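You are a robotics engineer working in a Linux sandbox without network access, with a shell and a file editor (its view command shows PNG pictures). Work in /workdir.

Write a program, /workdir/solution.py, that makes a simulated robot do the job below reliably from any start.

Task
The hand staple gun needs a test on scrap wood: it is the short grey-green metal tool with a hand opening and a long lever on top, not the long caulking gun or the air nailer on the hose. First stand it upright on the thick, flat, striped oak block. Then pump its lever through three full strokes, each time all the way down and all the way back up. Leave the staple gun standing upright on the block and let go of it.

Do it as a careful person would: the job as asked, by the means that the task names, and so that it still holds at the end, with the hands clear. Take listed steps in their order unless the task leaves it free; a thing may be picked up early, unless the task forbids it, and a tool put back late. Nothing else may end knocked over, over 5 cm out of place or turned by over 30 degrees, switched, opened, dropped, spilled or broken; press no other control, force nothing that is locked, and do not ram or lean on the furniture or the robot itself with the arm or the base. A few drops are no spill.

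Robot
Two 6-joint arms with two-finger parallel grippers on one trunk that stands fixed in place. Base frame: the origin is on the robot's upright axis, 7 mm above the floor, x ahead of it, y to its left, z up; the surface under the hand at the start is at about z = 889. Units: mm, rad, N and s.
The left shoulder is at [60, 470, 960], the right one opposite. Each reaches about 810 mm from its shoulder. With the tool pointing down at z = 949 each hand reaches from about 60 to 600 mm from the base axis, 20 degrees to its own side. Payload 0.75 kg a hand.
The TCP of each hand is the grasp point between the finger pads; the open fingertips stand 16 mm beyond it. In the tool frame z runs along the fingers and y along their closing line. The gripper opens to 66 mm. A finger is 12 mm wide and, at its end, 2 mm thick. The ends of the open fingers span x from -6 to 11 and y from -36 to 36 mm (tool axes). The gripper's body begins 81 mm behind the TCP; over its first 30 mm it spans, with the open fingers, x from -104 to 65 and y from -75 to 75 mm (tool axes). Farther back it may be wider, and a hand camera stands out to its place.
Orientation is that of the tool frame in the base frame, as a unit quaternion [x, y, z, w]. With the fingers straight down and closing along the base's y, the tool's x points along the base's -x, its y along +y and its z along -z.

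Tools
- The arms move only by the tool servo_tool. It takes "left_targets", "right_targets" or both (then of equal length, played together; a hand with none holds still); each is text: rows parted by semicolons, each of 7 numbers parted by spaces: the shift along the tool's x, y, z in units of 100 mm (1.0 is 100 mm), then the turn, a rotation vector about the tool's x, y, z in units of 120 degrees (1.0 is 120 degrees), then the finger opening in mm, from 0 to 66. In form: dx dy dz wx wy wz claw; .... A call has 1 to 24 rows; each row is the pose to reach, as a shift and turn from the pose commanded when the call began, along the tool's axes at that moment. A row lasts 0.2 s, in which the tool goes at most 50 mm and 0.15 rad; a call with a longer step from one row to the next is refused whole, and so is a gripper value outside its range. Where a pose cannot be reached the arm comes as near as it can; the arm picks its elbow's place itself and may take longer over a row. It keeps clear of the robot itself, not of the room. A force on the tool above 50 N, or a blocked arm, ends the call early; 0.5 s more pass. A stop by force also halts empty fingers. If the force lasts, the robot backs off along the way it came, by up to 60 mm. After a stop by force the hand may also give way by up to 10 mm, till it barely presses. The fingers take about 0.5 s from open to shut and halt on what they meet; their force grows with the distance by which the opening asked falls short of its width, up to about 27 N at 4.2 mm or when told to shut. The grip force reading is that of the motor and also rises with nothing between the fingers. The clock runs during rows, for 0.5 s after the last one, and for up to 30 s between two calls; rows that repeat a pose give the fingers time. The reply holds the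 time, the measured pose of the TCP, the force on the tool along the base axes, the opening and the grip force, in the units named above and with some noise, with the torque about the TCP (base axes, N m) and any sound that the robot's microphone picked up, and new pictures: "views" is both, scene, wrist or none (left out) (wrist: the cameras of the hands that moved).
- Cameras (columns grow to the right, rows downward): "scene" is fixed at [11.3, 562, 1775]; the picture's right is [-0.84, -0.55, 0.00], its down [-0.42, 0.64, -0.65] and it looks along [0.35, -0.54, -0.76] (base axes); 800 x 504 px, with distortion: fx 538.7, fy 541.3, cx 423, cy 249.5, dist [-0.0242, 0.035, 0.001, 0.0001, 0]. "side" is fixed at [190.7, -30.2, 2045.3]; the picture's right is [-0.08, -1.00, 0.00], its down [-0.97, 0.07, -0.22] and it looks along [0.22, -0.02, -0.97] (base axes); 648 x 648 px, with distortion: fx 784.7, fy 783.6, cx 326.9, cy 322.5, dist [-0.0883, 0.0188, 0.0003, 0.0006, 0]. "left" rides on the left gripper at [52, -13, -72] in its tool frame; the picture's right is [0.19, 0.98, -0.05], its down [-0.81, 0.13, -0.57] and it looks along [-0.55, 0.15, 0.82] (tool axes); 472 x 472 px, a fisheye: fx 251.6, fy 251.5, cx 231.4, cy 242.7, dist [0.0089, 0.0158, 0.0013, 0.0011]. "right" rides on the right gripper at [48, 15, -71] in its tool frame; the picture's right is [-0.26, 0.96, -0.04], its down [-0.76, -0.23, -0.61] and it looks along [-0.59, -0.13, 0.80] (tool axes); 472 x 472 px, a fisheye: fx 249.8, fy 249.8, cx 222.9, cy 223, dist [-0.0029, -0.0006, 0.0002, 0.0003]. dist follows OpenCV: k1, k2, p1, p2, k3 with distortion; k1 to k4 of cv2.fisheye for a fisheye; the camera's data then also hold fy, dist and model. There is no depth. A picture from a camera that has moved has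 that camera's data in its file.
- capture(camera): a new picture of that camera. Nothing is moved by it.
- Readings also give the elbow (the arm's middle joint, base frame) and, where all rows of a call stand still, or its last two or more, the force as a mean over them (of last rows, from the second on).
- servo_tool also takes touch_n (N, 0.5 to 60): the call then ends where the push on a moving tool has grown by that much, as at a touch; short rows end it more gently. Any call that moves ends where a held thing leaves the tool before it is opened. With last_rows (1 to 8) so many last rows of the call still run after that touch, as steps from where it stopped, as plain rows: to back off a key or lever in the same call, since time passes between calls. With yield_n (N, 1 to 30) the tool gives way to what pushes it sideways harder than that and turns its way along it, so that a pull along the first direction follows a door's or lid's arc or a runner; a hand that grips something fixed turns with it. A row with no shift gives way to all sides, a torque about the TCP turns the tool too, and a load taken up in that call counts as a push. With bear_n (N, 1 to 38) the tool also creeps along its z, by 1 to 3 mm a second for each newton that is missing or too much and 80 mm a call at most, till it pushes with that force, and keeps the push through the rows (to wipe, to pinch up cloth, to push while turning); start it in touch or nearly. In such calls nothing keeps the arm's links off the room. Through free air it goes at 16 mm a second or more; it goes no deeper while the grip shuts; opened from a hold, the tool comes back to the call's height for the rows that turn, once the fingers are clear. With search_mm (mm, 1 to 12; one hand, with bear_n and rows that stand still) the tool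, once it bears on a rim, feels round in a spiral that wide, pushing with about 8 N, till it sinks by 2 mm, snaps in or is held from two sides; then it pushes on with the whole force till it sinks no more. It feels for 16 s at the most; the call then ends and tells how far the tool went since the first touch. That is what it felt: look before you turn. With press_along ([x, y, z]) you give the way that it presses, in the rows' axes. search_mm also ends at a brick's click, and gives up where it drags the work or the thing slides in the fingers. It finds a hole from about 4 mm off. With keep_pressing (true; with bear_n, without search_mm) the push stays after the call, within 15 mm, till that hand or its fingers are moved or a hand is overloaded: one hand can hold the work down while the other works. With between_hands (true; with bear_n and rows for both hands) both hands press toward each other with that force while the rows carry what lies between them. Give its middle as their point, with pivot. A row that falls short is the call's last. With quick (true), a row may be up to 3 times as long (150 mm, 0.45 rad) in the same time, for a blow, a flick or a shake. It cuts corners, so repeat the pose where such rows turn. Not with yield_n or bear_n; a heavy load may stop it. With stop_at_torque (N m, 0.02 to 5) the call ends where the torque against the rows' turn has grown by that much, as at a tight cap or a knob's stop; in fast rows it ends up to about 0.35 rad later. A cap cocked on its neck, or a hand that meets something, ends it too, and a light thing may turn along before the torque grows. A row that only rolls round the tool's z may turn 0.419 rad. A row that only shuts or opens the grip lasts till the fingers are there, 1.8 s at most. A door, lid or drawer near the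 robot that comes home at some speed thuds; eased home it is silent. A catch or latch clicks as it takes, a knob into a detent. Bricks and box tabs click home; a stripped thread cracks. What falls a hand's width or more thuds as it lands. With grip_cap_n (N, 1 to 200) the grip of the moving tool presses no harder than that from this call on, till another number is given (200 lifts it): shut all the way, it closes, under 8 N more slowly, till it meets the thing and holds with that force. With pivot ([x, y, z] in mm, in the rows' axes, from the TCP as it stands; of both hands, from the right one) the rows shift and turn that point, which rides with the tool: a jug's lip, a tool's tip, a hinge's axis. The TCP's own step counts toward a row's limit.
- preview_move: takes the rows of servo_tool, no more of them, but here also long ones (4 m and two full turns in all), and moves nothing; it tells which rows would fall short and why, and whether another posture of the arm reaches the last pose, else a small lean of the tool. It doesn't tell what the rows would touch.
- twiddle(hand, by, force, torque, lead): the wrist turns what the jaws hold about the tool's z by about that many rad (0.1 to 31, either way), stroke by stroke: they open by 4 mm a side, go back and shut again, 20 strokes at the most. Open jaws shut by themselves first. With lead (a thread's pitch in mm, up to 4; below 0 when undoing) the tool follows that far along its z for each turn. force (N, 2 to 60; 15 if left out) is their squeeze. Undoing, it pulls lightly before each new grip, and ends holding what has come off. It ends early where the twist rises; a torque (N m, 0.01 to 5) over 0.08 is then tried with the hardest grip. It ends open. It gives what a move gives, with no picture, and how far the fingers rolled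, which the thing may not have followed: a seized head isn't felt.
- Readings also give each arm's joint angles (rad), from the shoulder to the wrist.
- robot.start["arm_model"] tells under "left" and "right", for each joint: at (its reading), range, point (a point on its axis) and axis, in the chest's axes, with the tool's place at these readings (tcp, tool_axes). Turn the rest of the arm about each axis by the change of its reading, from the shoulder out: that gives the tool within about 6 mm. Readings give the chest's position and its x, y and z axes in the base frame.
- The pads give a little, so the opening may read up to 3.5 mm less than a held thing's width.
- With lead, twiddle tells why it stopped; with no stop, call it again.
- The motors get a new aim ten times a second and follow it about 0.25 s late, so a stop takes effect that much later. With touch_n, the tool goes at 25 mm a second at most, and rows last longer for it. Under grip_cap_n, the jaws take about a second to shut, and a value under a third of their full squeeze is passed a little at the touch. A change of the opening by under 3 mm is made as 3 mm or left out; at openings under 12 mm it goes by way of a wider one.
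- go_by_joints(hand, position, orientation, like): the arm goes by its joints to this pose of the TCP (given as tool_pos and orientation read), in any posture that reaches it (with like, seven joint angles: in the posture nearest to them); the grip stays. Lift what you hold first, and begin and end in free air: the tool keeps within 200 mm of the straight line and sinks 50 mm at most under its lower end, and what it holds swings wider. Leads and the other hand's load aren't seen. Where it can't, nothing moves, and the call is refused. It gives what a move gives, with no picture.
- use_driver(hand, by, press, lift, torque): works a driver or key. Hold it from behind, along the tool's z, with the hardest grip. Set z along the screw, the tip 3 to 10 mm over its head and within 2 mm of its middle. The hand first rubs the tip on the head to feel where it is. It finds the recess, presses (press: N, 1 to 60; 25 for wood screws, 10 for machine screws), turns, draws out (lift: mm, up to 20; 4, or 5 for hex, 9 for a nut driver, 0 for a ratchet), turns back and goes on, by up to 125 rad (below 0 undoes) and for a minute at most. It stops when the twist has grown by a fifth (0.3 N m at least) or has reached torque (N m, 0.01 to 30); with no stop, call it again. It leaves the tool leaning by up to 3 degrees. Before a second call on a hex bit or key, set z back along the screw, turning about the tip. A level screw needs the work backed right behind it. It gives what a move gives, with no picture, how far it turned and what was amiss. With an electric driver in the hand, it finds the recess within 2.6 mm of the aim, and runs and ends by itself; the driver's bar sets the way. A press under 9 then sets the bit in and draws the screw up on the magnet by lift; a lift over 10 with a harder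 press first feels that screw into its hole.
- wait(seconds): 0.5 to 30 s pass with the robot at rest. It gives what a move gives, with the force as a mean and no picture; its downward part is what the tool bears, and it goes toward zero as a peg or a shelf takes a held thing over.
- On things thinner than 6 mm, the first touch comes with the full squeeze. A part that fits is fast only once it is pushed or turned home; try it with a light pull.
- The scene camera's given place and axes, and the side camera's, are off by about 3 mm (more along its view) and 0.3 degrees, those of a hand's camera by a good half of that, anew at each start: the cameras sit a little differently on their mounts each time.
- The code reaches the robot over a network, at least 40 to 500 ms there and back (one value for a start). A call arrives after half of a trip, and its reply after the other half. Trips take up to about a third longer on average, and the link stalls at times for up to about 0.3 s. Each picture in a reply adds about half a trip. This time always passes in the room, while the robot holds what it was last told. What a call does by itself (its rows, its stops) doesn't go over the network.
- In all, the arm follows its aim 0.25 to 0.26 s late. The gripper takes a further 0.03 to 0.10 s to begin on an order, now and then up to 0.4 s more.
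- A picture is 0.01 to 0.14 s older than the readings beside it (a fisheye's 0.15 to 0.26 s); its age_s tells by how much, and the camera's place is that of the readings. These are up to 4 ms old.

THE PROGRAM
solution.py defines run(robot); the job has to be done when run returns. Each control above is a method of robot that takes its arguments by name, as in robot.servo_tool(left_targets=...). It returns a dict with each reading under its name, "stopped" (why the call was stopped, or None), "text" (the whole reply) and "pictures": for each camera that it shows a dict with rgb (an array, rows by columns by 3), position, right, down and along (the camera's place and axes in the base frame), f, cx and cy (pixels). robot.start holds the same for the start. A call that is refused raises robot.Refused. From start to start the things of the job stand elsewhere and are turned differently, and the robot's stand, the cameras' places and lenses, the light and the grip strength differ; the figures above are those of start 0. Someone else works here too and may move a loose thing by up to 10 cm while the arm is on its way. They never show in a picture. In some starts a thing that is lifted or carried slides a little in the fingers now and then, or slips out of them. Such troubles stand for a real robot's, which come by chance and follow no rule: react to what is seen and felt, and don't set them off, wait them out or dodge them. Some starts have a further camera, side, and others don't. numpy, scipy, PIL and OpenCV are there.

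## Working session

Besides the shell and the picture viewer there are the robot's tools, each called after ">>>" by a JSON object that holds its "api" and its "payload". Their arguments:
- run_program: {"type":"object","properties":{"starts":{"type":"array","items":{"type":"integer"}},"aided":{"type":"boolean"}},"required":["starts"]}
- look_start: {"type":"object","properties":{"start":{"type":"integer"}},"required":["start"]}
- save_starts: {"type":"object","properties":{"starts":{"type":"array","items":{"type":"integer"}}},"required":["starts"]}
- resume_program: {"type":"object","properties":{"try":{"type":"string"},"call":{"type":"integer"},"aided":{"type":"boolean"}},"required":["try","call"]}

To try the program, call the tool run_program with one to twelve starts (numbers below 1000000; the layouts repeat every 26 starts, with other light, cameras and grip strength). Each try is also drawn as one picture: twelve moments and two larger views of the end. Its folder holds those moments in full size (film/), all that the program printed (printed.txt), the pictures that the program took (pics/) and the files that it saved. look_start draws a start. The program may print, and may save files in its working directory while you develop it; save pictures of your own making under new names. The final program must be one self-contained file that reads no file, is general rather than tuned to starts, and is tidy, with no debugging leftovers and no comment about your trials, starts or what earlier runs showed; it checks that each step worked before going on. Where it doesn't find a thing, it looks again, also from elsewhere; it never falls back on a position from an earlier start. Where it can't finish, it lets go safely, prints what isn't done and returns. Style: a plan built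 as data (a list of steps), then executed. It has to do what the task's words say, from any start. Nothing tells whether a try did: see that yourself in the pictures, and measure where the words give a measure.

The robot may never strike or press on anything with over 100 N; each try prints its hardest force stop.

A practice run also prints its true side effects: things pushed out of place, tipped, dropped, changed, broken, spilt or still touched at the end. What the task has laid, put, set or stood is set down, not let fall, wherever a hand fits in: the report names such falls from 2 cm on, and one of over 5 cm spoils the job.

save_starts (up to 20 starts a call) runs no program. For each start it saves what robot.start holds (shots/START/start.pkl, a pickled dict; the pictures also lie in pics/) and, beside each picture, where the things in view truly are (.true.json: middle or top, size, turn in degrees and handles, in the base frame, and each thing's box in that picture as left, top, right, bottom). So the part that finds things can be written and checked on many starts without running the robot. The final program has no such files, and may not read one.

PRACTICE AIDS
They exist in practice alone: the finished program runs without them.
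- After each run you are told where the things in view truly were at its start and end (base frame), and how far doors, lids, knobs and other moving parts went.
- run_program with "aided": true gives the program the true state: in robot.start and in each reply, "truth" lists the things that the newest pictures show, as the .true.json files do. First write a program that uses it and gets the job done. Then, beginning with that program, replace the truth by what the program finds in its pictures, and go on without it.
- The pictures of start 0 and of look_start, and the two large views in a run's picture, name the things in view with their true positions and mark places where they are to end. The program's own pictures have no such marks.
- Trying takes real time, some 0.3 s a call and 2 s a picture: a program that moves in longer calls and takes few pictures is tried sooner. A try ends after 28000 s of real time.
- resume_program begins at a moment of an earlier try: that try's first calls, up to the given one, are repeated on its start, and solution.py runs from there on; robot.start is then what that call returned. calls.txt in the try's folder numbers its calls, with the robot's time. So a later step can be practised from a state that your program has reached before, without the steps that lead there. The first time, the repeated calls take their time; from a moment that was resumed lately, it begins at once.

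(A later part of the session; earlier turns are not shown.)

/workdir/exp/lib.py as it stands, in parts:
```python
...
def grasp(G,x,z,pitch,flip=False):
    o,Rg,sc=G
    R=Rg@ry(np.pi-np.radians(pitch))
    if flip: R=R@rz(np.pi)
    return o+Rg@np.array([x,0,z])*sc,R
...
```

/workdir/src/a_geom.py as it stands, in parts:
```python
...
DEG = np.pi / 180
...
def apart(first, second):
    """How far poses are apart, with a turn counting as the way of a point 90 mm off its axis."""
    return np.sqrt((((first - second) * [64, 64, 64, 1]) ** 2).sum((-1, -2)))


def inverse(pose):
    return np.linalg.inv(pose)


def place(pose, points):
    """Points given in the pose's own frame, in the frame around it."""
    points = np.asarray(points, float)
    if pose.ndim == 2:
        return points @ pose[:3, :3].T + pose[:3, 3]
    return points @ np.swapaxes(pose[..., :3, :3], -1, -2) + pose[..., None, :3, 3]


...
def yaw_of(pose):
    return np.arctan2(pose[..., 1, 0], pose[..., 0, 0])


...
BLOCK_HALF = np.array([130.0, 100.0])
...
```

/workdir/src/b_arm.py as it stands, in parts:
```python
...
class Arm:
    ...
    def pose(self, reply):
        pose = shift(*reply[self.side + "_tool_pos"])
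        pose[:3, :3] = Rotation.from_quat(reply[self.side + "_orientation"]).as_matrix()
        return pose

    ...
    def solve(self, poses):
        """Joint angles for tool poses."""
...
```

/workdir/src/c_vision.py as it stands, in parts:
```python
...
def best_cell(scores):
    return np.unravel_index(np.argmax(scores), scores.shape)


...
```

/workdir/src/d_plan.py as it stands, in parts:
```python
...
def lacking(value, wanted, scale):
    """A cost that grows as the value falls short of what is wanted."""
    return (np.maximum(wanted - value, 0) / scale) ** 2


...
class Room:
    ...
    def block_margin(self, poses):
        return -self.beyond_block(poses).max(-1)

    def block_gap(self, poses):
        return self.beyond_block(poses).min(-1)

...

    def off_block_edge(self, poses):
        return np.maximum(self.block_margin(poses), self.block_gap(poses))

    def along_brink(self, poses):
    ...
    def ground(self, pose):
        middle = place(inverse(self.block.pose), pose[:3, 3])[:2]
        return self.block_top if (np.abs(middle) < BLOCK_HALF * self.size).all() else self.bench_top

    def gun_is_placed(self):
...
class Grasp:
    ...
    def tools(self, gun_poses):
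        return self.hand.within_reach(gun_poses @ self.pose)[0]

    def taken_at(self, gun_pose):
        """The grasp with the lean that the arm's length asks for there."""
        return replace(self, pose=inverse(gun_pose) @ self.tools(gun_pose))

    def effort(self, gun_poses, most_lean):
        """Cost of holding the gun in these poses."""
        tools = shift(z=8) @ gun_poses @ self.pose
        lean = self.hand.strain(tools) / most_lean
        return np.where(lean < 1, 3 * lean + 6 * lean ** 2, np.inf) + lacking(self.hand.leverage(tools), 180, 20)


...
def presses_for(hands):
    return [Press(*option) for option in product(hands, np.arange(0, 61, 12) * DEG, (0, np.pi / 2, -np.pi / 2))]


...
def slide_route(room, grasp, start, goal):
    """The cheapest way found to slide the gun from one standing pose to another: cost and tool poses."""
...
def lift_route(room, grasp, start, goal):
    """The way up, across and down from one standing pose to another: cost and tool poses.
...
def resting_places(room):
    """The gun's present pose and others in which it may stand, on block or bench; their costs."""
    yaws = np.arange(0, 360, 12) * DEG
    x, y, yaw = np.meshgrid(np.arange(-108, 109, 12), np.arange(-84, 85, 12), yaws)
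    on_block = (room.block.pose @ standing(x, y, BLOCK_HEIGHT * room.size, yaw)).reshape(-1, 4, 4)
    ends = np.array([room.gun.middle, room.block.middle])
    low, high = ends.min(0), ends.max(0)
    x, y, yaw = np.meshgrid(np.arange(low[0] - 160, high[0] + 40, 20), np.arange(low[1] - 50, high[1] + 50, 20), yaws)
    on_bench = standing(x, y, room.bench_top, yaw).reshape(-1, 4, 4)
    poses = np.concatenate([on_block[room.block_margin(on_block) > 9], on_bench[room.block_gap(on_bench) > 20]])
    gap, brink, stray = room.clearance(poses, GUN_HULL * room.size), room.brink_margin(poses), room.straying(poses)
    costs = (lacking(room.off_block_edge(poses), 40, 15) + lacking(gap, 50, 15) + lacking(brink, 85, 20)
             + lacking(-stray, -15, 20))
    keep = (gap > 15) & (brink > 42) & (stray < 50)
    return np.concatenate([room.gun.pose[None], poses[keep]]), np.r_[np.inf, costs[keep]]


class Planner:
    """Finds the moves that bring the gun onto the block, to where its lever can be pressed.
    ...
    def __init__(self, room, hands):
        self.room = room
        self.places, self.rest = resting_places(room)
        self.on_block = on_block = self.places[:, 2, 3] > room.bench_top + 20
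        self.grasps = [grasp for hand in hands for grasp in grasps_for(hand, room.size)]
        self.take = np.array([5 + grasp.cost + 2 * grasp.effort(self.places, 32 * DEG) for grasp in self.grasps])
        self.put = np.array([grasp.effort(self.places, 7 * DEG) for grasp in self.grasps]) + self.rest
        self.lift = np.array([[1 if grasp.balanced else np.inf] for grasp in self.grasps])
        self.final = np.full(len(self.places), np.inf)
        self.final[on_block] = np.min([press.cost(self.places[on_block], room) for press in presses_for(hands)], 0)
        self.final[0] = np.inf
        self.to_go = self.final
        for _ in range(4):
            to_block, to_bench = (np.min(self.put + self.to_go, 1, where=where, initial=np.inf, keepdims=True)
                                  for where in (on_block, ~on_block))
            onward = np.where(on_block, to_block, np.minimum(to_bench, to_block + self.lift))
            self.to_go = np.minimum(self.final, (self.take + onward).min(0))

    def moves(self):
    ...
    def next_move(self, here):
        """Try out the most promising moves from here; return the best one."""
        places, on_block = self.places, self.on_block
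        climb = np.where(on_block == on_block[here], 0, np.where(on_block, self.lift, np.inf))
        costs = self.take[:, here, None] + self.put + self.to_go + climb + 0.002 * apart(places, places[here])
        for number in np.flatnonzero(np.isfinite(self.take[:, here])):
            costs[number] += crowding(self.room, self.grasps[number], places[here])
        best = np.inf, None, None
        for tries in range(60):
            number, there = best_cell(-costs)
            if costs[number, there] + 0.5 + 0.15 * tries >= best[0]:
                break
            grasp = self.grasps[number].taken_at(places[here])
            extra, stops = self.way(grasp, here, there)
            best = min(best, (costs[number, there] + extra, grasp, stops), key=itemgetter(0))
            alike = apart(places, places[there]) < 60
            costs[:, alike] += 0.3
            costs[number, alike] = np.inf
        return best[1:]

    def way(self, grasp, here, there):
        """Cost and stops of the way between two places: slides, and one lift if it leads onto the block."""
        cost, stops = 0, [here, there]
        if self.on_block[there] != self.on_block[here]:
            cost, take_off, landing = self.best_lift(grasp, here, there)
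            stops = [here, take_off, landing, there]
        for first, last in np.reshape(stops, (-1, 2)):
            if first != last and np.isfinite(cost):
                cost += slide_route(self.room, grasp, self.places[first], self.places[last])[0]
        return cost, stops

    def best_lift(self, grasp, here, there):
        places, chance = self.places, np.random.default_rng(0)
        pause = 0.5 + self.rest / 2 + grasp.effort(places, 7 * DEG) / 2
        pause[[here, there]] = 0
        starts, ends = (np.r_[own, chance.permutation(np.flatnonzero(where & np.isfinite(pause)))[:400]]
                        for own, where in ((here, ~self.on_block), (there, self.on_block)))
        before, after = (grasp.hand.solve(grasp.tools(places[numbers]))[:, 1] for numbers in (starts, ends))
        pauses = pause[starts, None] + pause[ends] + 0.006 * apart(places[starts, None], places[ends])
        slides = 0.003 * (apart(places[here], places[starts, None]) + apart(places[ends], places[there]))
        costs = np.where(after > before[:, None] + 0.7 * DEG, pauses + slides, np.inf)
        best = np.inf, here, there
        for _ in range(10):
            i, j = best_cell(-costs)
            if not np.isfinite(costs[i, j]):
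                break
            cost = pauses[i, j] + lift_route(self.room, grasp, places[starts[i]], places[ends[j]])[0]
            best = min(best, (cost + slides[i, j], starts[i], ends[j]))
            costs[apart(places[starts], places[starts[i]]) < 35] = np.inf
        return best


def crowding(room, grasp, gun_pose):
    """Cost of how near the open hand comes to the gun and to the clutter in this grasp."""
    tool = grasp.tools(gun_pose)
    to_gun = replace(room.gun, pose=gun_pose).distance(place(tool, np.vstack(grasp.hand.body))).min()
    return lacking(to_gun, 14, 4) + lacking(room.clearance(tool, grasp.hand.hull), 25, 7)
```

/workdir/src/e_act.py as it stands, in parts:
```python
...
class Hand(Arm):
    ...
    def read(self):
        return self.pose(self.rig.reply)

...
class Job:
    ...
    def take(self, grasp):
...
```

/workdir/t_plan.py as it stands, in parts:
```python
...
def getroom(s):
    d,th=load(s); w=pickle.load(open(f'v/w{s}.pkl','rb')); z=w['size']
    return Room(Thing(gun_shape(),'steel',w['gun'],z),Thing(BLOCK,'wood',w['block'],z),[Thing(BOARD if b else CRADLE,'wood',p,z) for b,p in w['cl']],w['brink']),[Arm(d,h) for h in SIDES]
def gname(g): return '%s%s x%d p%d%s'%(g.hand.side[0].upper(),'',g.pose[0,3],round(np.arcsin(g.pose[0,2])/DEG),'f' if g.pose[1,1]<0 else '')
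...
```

View /workdir/v/a.png

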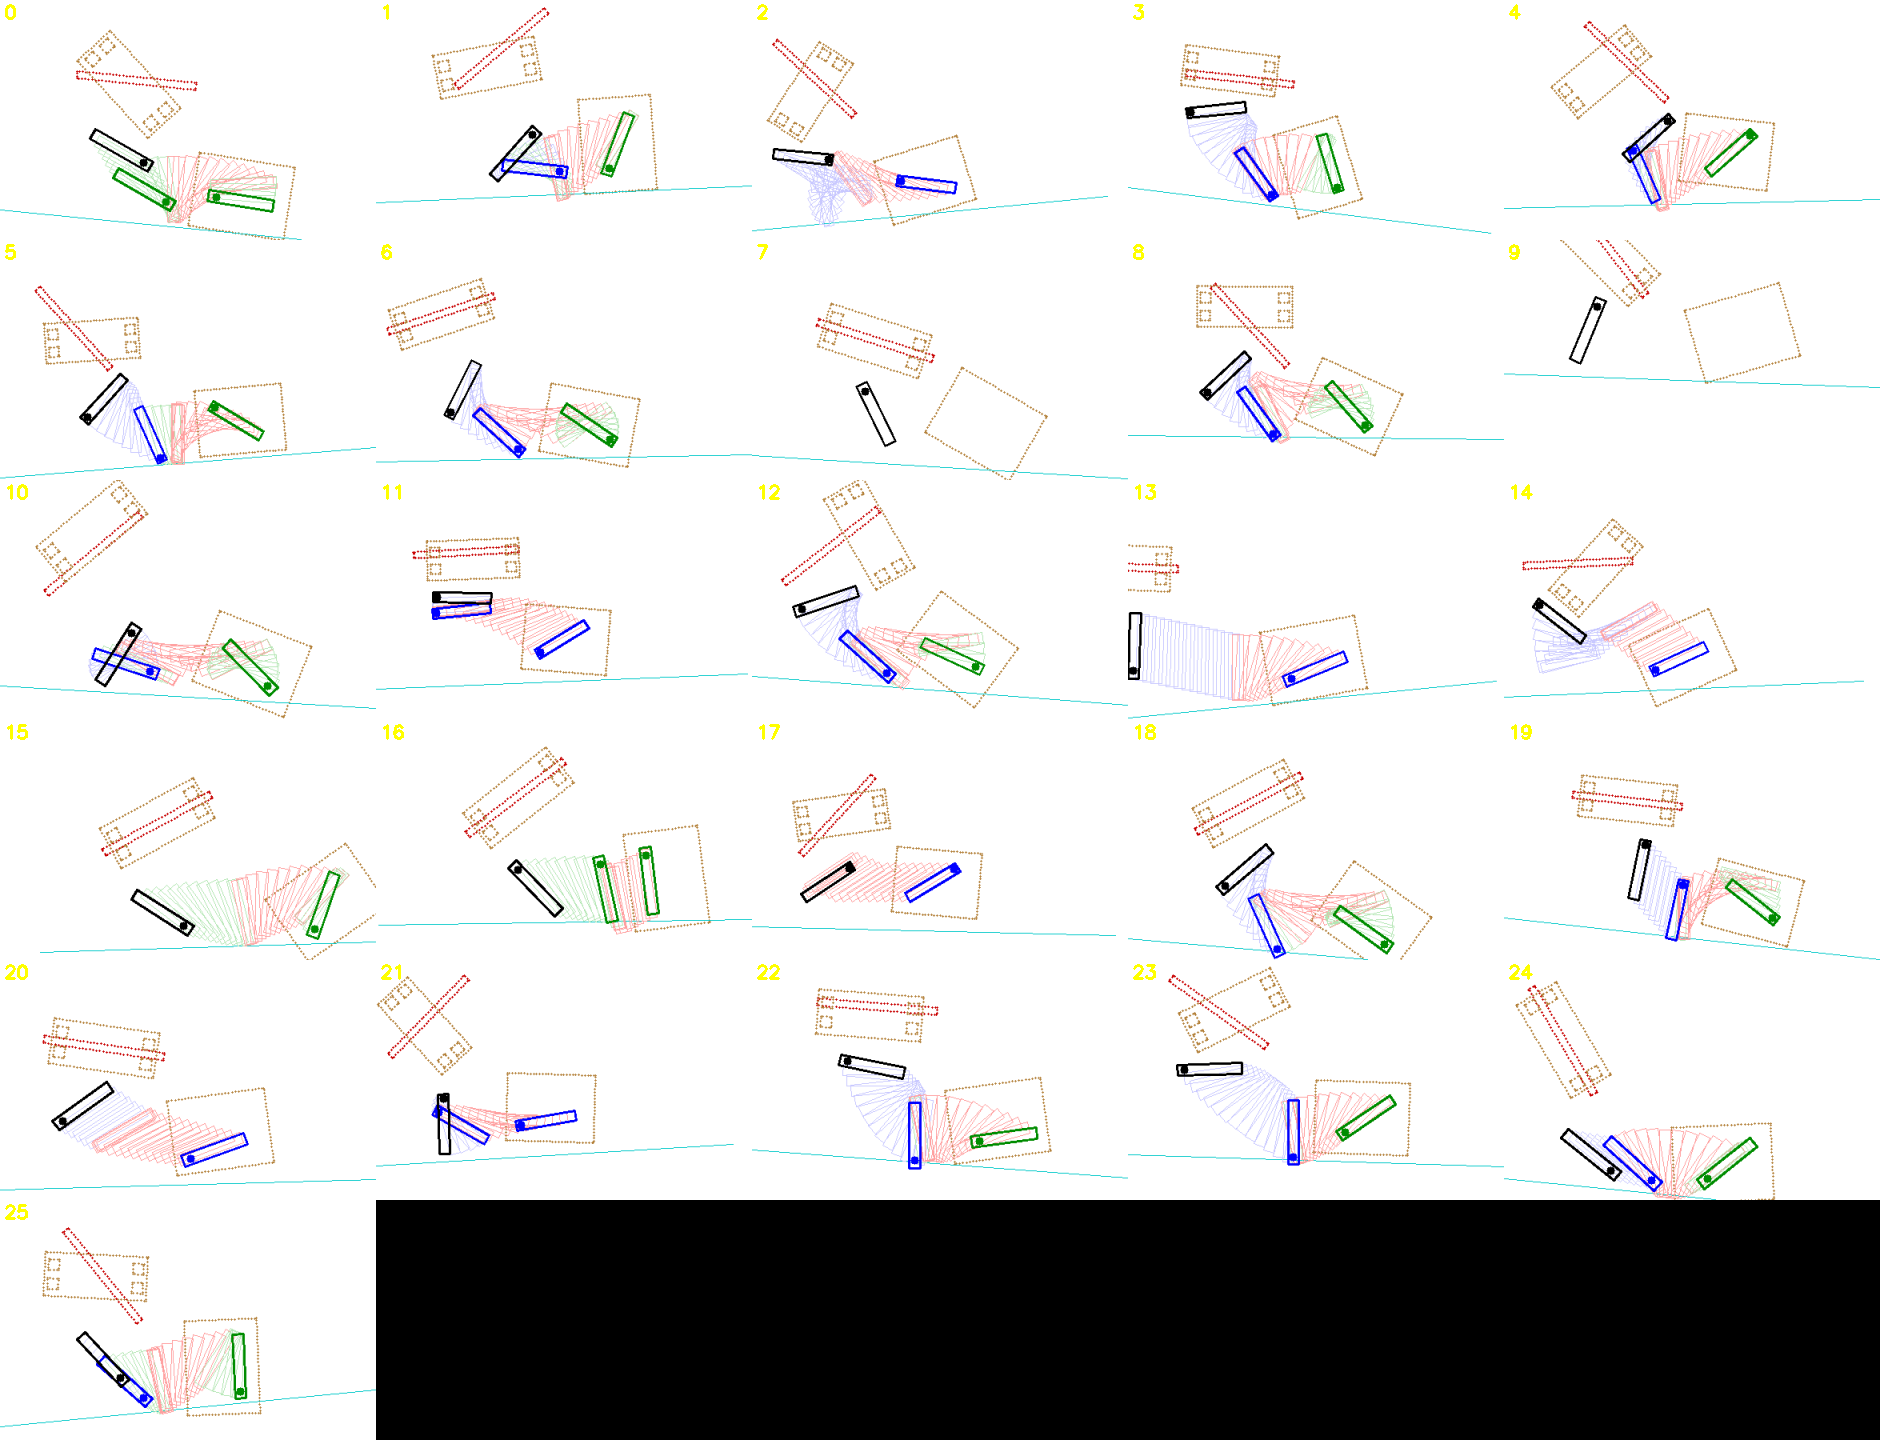

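```bash
cd /workdir && python - <<'E'
from t_plan import *
for s in (7,9):
    room,hands=getroom(s); P=Planner(room,hands); ob=P.on_block
    print(s,room.gun.pose[:3,3],yaw_of(room.gun.pose)/DEG,room.block.pose[:3,3],room.size,'final',P.final.min(),np.isfinite(P.final).sum(),ob.sum(),'togo',P.to_go[0])
    for g,p,t in zip(P.grasps,P.put,P.take):
        if np.isfinite(p[ob]).any() and (s==9 or g.balanced and (p+P.final)[ob].min()<6):
            k=np.flatnonzero(ob)[p[ob].argmin()]; print('  ',gname(g),'%.1f %.1f %.1f take %.1f'%(g.cost,p[ob].min(),(p+P.final)[ob].min(),t[~ob].min()),np.isfinite(p[ob]).sum(),P.places[k][:2,3],round(yaw_of(P.places[k])/DEG))
    if s==7:
        here=0
        for k in range(4):
            g,st=P.next_move(here); print(gname(g),st,P.to_go[st]); here=st[-1]
E
```

```text
7 [466.71 105.56 970.1 ] 25.511206642324616 [ 437.7  -199.43  970.1 ] 1.049556006404259 final 0.05762941970981759 966 966 togo 23.690489756798044
   R x-12 p-40 2.2 0.0 0.9 take 7.2 431 [ 479.25 -223.45] -120
   R x-12 p-40f 2.2 0.0 0.9 take 7.2 491 [ 479.25 -223.45] -120
   R x-11 p-32 1.8 0.0 0.9 take 7.0 416 [ 479.25 -223.45] -120
   R x-11 p-32f 1.8 0.0 0.9 take 6.8 486 [ 479.25 -223.45] -120
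   R x-11 p-24 1.6 0.0 0.9 take 11.2 399 [ 479.25 -223.45] -120
   R x-11 p-24f 1.6 0.0 0.9 take 7.8 481 [ 479.25 -223.45] -120
   R x-10 p-16 1.5 0.0 0.9 take 14.3 390 [ 458.47 -211.44] -132
   R x-10 p-16f 1.5 0.0 0.9 take 11.6 480 [ 458.47 -211.44] -132
   R x-9 p-8 1.4 0.0 0.9 take 19.2 375 [ 406.53 -181.41] -120
   R x-9 p-8f 1.4 0.0 0.9 take 16.1 464 [ 406.53 -181.41] -120
   R x-8 p0 1.4 0.3 0.4 take 19.1 559 [ 400.52 -191.8 ] 60
   R x-8 p0f 1.4 0.3 0.6 take 22.4 539 [ 400.52 -191.8 ] 60
   R x-7 p8 1.6 0.0 0.1 take 13.6 486 [ 448.08 -205.43] 36
   R x-7 p8f 1.4 0.0 0.2 take 16.4 396 [ 448.08 -205.43] 48
   R x-7 p16 3.1 0.0 0.1 take 11.5 479 [ 479.25 -223.45] 60
   R x-7 p16f 1.7 0.0 0.2 take 12.4 395 [ 479.25 -223.45] 60
   R x-6 p24f 3.3 0.0 0.2 take 11.4 402 [ 479.25 -223.45] 60
   R x2 p-64 3.4 0.0 0.9 take 8.4 465 [ 479.25 -223.45] -120
   R x3 p-56 2.6 0.0 0.9 take 7.6 451 [ 479.25 -223.45] -120
   R x3 p-48 1.3 0.0 0.9 take 6.3 440 [ 479.25 -223.45] -120
   R x4 p-40 0.7 0.0 0.9 take 5.7 429 [ 479.25 -223.45] -120
   R x4 p-40f 1.5 0.0 0.9 take 6.5 488 [ 479.25 -223.45] -120
   R x5 p-32 0.4 0.0 0.9 take 5.4 419 [ 479.25 -223.45] -120
   R x5 p-32f 0.4 0.0 0.9 take 5.4 486 [ 479.25 -223.45] -120
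   R x5 p-24 0.2 0.0 0.9 take 7.3 408 [ 479.25 -223.45] -120
   R x5 p-24f 0.2 0.0 0.9 take 5.2 484 [ 479.25 -223.45] -120
   R x6 p-16 0.1 0.0 0.9 take 10.4 404 [ 479.25 -223.45] -120
   R x6 p-16f 0.1 0.0 0.9 take 8.2 488 [ 479.25 -223.45] -120
   R x7 p-8 0.0 0.0 0.9 take 14.5 421 [ 448.08 -205.43] -132
   R x7 p-8f 0.0 0.0 0.9 take 11.7 511 [ 448.08 -205.43] -144
   R x8 p0 0.0 0.1 0.9 take 20.2 593 [ 396.14 -175.4 ] -120
   R x8 p0f 0.0 0.1 0.9 take 17.1 608 [ 396.14 -175.4 ] -120
   R x9 p8 0.2 0.0 0.1 take 14.2 503 [ 416.92 -187.41] 60
   R x9 p8f 0.1 0.0 0.3 take 17.1 411 [ 416.92 -187.41] 60
   R x9 p16 1.8 0.0 0.1 take 11.5 492 [ 468.86 -217.44] 60
   R x9 p16f 1.8 0.0 0.2 take 14.1 403 [ 468.86 -217.44] 60
   R x19 p-72 4.5 0.0 0.9 take 9.5 427 [ 479.25 -223.45] -120
   R x19 p-64 3.4 0.0 0.9 take 8.4 467 [ 479.25 -223.45] -120
   R x20 p-56 2.6 0.0 0.9 take 7.6 452 [ 479.25 -223.45] -120
   R x20 p-48 2.3 0.0 0.9 take 7.3 438 [ 479.25 -223.45] -120
   R x21 p-40 2.0 0.0 0.9 take 7.0 429 [ 479.25 -223.45] -120
   R x21 p-40f 2.8 0.0 0.9 take 7.8 485 [ 479.25 -223.45] -120
   R x21 p-32 1.7 0.0 0.9 take 6.7 425 [ 479.25 -223.45] -120
   R x21 p-32f 1.8 0.0 0.9 take 6.8 487 [ 479.25 -223.45] -120
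   R x22 p-24 1.6 0.0 0.9 take 6.6 413 [ 479.25 -223.45] -120
   R x22 p-24f 1.6 0.0 0.9 take 6.6 484 [ 479.25 -223.45] -120
   R x23 p-16 1.4 0.0 0.9 take 9.8 412 [ 479.25 -223.45] -120
   R x23 p-16f 1.4 0.0 0.9 take 6.4 490 [ 479.25 -223.45] -120
   R x24 p-8 1.4 0.0 0.9 take 12.9 448 [ 479.25 -223.45] -120
   R x24 p-8f 1.4 0.0 0.9 take 10.5 529 [ 479.25 -223.45] -120
   R x25 p0 1.3 0.0 0.9 take 17.9 595 [ 427.31 -193.42] -120
   R x25 p0f 1.3 0.0 0.9 take 15.0 633 [ 437.7  -199.43] -144
   R x25 p8 1.5 0.0 0.2 take 17.7 534 [ 396.14 -175.4 ] 60
   R x25 p8f 1.9 0.0 0.3 take 21.2 456 [ 396.14 -175.4 ] 60
   R x26 p16 3.1 0.0 0.1 take 14.4 506 [ 458.47 -211.44] 60
R x-75 p64 [0, np.int64(992)] [23.69 13.42]
R x-78 p24 [np.int64(992), np.int64(992)] [13.42 13.42]
R x-78 p24 [np.int64(992), np.int64(992)] [13.42 13.42]
R x-78 p24 [np.int64(992), np.int64(992)] [13.42 13.42]
9 [699.67 217.37 974.34] -22.416604157520972 [ 691.29 -212.54  974.34] 1.0627555915203915 final 1.8644161587720325 278 1018 togo inf
   R x-77 p40 3.1 6.9 8.8 take 13.9 51 [ 704.74 -258.62] 22
   R x-77 p40f 3.1 8.2 10.2 take 15.2 24 [ 698.01 -235.58] 10
   R x-77 p48 3.4 3.5 5.3 take 8.5 83 [ 714.82 -293.18] 10
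   R x-77 p48f 3.4 3.5 5.4 take 10.5 60 [ 704.74 -258.62] 10
   R x-76 p56 3.8 2.3 5.1 take 8.8 111 [ 674.48 -154.95] 46
   R x-76 p56f 3.8 2.3 5.1 take 8.8 96 [ 674.48 -154.95] 46
   R x-76 p64 4.1 2.2 4.7 take 9.1 133 [ 698.01 -235.58] 46
   R x-76 p64f 4.1 2.2 4.7 take 9.1 124 [ 698.01 -235.58] 46
   R x-75 p72 4.6 1.4 4.7 take 9.6 153 [ 681.2  -177.99] 58
   R x-75 p72f 4.6 1.4 4.7 take 9.6 148 [ 681.2  -177.99] 58
   R x3 p-56 2.8 8.4 inf take 22.2 46 [ 704.74 -258.62] -170
   R x19 p-72 4.6 2.3 inf take 9.8 142 [ 681.2  -177.99] -134
   R x20 p-64 3.5 3.2 inf take 10.0 117 [ 681.2  -177.99] -134
   R x20 p-64f 4.3 3.2 inf take 9.5 127 [ 681.2  -177.99] -134
   R x20 p-56 2.6 3.8 inf take 16.6 73 [ 708.1  -270.14] -170
   R x20 p-56f 3.5 3.7 inf take 12.3 92 [ 704.74 -258.62] -158
   R x21 p-48 2.3 9.0 inf take 18.6 26 [ 701.38 -247.1 ] -170
   R x21 p-48f 3.0 8.3 inf take 18.1 51 [ 704.74 -258.62] -158
   R x66 p-72 4.6 0.8 inf take 9.6 160 [ 681.2  -177.99] -122
   R x66 p-72f 4.6 0.8 inf take 9.6 160 [ 681.2  -177.99] -122
   R x66 p-64 4.1 0.9 inf take 9.1 157 [ 681.2  -177.99] -122
   R x66 p-64f 4.1 0.9 inf take 9.1 163 [ 681.2  -177.99] -122
   R x67 p-56 3.8 2.2 inf take 8.8 131 [ 681.2  -177.99] -122
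   R x67 p-56f 3.8 2.2 inf take 8.8 141 [ 681.2  -177.99] -122
   R x67 p-48 3.4 2.3 inf take 8.4 98 [ 677.84 -166.47] -134
   R x67 p-48f 3.4 2.3 inf take 8.4 116 [ 677.84 -166.47] -134
   R x68 p-40 3.1 3.5 inf take 13.1 60 [ 718.19 -304.7 ] -158
   R x68 p-40f 3.1 3.5 inf take 9.4 85 [ 704.74 -258.62] -158
   R x69 p-32 2.9 9.7 inf take 15.1 21 [ 698.01 -235.58] -170
   R x69 p-32f 2.9 8.2 inf take 14.0 46 [ 704.74 -258.62] -158
```

```bash
cd /workdir
python - <<'E'
s=open('src/d_plan.py').read()
s=s.replace('''    def off_block_edge(self, poses):
        return np.maximum(self.block_margin(poses), self.block_gap(poses))
''','''    def middle_margin(self, poses):
        middle = place(inverse(self.block.pose), poses[..., :3, 3])
        return (BLOCK_HALF * self.size - np.abs(middle[..., :2])).min(-1)

    def off_block_edge(self, poses):
        """How far the gun is from touching the block's side or from tipping over its edge."""
        return np.maximum(self.middle_margin(poses) - 20, self.block_gap(poses))
''')
s=s.replace('''        middle = place(inverse(self.block.pose), pose[:3, 3])[:2]
        return self.block_top if (np.abs(middle) < BLOCK_HALF * self.size).all() else self.bench_top
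''','''        return self.block_top if self.middle_margin(pose) > 0 else self.bench_top
''')
s=s.replace("on_block[room.block_margin(on_block) > 9]","on_block[room.off_block_edge(on_block) > 15]")
s=s.replace("np.arange(-108, 109, 12), np.arange(-84, 85, 12), yaws","np.arange(-90, 91, 15), np.arange(-60, 61, 15), yaws")
a=s.index("        self.lift = np.array([[1"); b=s.index("        self.to_go = self.final")
s=s[:a]+'''        self.lifts = [self.lifts_for(grasp) if grasp.balanced else [] for grasp in self.grasps]
        self.lift = np.array([[min(lifts, default=[np.inf])[0]] for lifts in self.lifts])
        margin = np.r_[0, room.block_margin(self.places[1:])]
        self.final = np.where(margin > 9, lacking(margin, 40, 15), np.inf)
        self.final[margin > 9] += np.min([press.cost(self.places[margin > 9], room) for press in presses_for(hands)], 0)
'''+s[b:]
a=s.index("            grasp = self.grasps[number].taken_at"); b=s.index("def crowding")
s=s[:a]+'''            grasp = self.grasps[number].taken_at(places[here])
            extra, stops = self.way(grasp, here, there)
            best = min(best, (costs[number, there] - climb[number, there] + extra, grasp, stops), key=itemgetter(0))
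            alike = apart(places, places[there]) < 60
            costs[:, alike] += 0.3
            costs[number, alike] = np.inf
        return best[1:]

    def way(self, grasp, here, there):
        """Cost and stops of the way between two places: slides, and one lift if it leads onto the block."""
        cost, stops = 0, [here, there]
        if self.on_block[there] != self.on_block[here]:
            cost, take_off, landing = self.best_lift(grasp, stops)
            stops = [here, take_off, landing, there]
        for first, last in np.reshape(stops, (-1, 2)):
            if first != last and np.isfinite(cost):
                cost += slide_route(self.room, grasp, self.places[first], self.places[last])[0]
        return cost, stops

    def best_lift(self, grasp, ends=()):
        """Cost, take-off and landing of the best lift onto the block, on the way between the ends."""
        places = self.places
        pause = 0.5 + self.rest / 2 + grasp.effort(places, 7 * DEG) / 2
        for end in ends:
            pause += 0.003 * apart(places, places[end]) * (self.on_block == self.on_block[end])
            pause[end] = 0
        order = np.argsort(pause * np.random.default_rng(0).random(len(places)) ** 2)[:np.isfinite(pause).sum()]
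        below, above = order[~self.on_block[order]][:200], order[self.on_block[order]][:200]
        best = np.inf, 0, 0
        if len(below) and len(above):
            before, after = (grasp.hand.solve(grasp.tools(places[numbers]))[:, 1] for numbers in (below, above))
            pauses = np.where(after > before[:, None] + 0.7 * DEG, pause[below, None] + pause[above], np.inf)
            costs = pauses + 0.006 * apart(places[below, None], places[above])
            for _ in range(8):
                i, j = best_cell(-costs)
                if costs[i, j] + 0.8 >= best[0]:
                    break
                cost = costs[i, j] + lift_route(self.room, grasp, places[below[i]], places[above[j]])[0]
                best = min(best, (cost, below[i], above[j]))
                costs[apart(places[below], places[below[i]]) < 35] = np.inf
        return best


'''+s[b:]
s=s.replace('''        self.lifts = [self.lifts_for(grasp) if grasp.balanced else [] for grasp in self.grasps]
        self.lift = np.array([[min(lifts, default=[np.inf])[0]] for lifts in self.lifts])
''','''        self.lift = np.array([[self.best_lift(grasp)[0] if grasp.balanced else np.inf] for grasp in self.grasps])
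''')
s=s.replace('''        for number in np.flatnonzero(np.isfinite(self.take[:, here])):''','''        costs[:, here] = np.inf
        for number in np.flatnonzero(np.isfinite(self.take[:, here])):''')
s=s.replace("np.arange(0, 61, 12) * DEG, (0, np.pi / 2","np.arange(0, 73, 12) * DEG, (0, np.pi / 2")
open('src/d_plan.py','w').write(s)
E
time python t_plan.py 2>&1 | tail -40
```

```text
0: 3s | R x66 p-48 l0 d178 s93/c0.3/t0 | R x4 p-40 l0 d186 s63/c0.2/t0 H239/c0.8/t0 s57/c0.2/t0 | m37 press r 12 0 c1.4
1: 3s | L x-75 p32 l-0 d252 s107/c0.4/t0 | R x3 p-48 l0 d191 H236/c0.8/t0 s98/c0.3/t0 | m36 press r 36 0 c1.7
2: 2s | L x4 p-32f l-0 d227 s189/c0.8/t0 H249/c0.9/t0 | m32 press r 12 0 c0.7
3: 2s | L x18 p-48 l-0 d153 s153/c0.5/t0 H255/c0.9/t0 | m11 press r 12 0 c0.9
4: 3s | L x-71 p16 l0 d202 s147/c0.5/t0 | R x-4 p40f l0 d176 s28/c0.1/t0 H264/c0.9/t0 | m24 press r 24 0 c1.7
5: 3s | L x7 p0f l-0 d215 s190/c0.6/t0 | R x5 p-16 l0 d185 s75/c0.3/t0 H210/c0.8/t0 s66/c0.2/t0 | m34 press r 0 0 c0.4
6: 3s | L x18 p-48f l-0 d280 s148/c0.5/t0 H199/c0.8/t0 | m19 press r 24 0 c1.7
7: 3s | R x-75 p64 l0 d175 s90/c0.5/t0 | L x4 p-40f l-0 d194 s163/c0.6/t0 | R x20 p-56 l0 d177 s34/c0.1/t0 H229/c0.8/t0 s101/c0.3/t0 | m38 press r 36 0 c1.1
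8: 2s | L x17 p-64 l0 d259 s126/c0.4/t0 H247/c0.9/t0 | m24 press r 24 0 c1.7
9: FAIL
10: 2s | L x9 p16 l0 d205 s116/c0.5/t0 | R x21 p-48 l0 d180 s60/c0.2/t0 H248/c0.9/t0 s123/c0.4/t0 | m39 press r 24 0 c0.5
11: 2s | L x60 p-18 l-6 d152 s38/c0.2/t0 | L x2 p-56 l0 d196 H291/c1.0/t0 | m31 press r 36 0 c2.4
12: 3s | L x3 p-48 l-0 d205 s169/c0.5/t0 H237/c0.8/t0 | R x8 p8 l-0 d184 s92/c0.3/t0 | m43 press r 12 0 c0.1
13: 3s | L x19 p-56f l-0 d300 s270/c0.8/t0 H261/c0.9/t0 | m40 press r 36 0 c2.2
14: 2s | L x4 p-24 l0 d178 s217/c1.0/t0 H177/c0.7/t0 | m25 press r 24 0 c1.7
15: 3s | R x5 p-32f l-0 d197 s237/c0.7/t0 H208/c0.8/t0 s61/c0.2/t0 | m38 press r 24 0 c0.5
16: 2s | R x-77 p32 l-0 d182 s200/c0.6/t0 | R x-7 p16f l0 d189 s28/c0.1/t0 H121/c0.7/t0 | m44 press r 24 0 c0.3
17: 2s | L x-3 p40f l0 d285 H289/c1.0/t0 | m31 press l 36 0 c0.8
18: 3s | L x4 p-32f l-0 d203 s179/c0.6/t0 | R x19 p-56f l-0 d182 s63/c0.2/t0 H205/c0.8/t0 s123/c0.4/t0 | m39 press r 24 0 c0.5
19: 3s | L x-70 p24 l-0 d240 s141/c0.5/t0 | R x3 p-40 l0 d183 s28/c0.1/t0 H237/c0.8/t0 s133/c0.4/t0 | m42 press r 12 0 c0.2
20: 3s | L x19 p-72 l0 d260 s96/c0.3/t0 H290/c1.0/t0 | m14 press r 36 0 c1.9
21: 2s | L x-4 p40f l0 d287 H246/c0.9/t0 | m12 press l 36 0 c1.1
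22: 4s | L x68 p-27f l23 d137 s265/c2.8/t10 | R x4 p-40 l0 d174 s49/c0.2/t0 H142/c0.6/t0 s92/c0.3/t0 | m38 press r 24 0 c1.6
23: 4s | L x66 p-26f l7 d147 s317/c0.9/t1 | R x4 p-40 l0 d178 s19/c0.1/t0 H235/c0.8/t0 | m36 press r 24 0 c1.8
24: 3s | L x20 p-56 l-0 d217 s174/c0.5/t0 H196/c0.7/t0 | m27 press r 24 0 c1.7
25: 2s | L x7 p-8 l0 d180 s86/c0.3/t0 | R x3 p-48 l0 d177 s115/c0.4/t0 H182/c0.7/t0 s83/c0.3/t0 | m42 press r 36 0 c0.9
real	0m37.500s
user	1m13.364s
sys	0m0.612s
```

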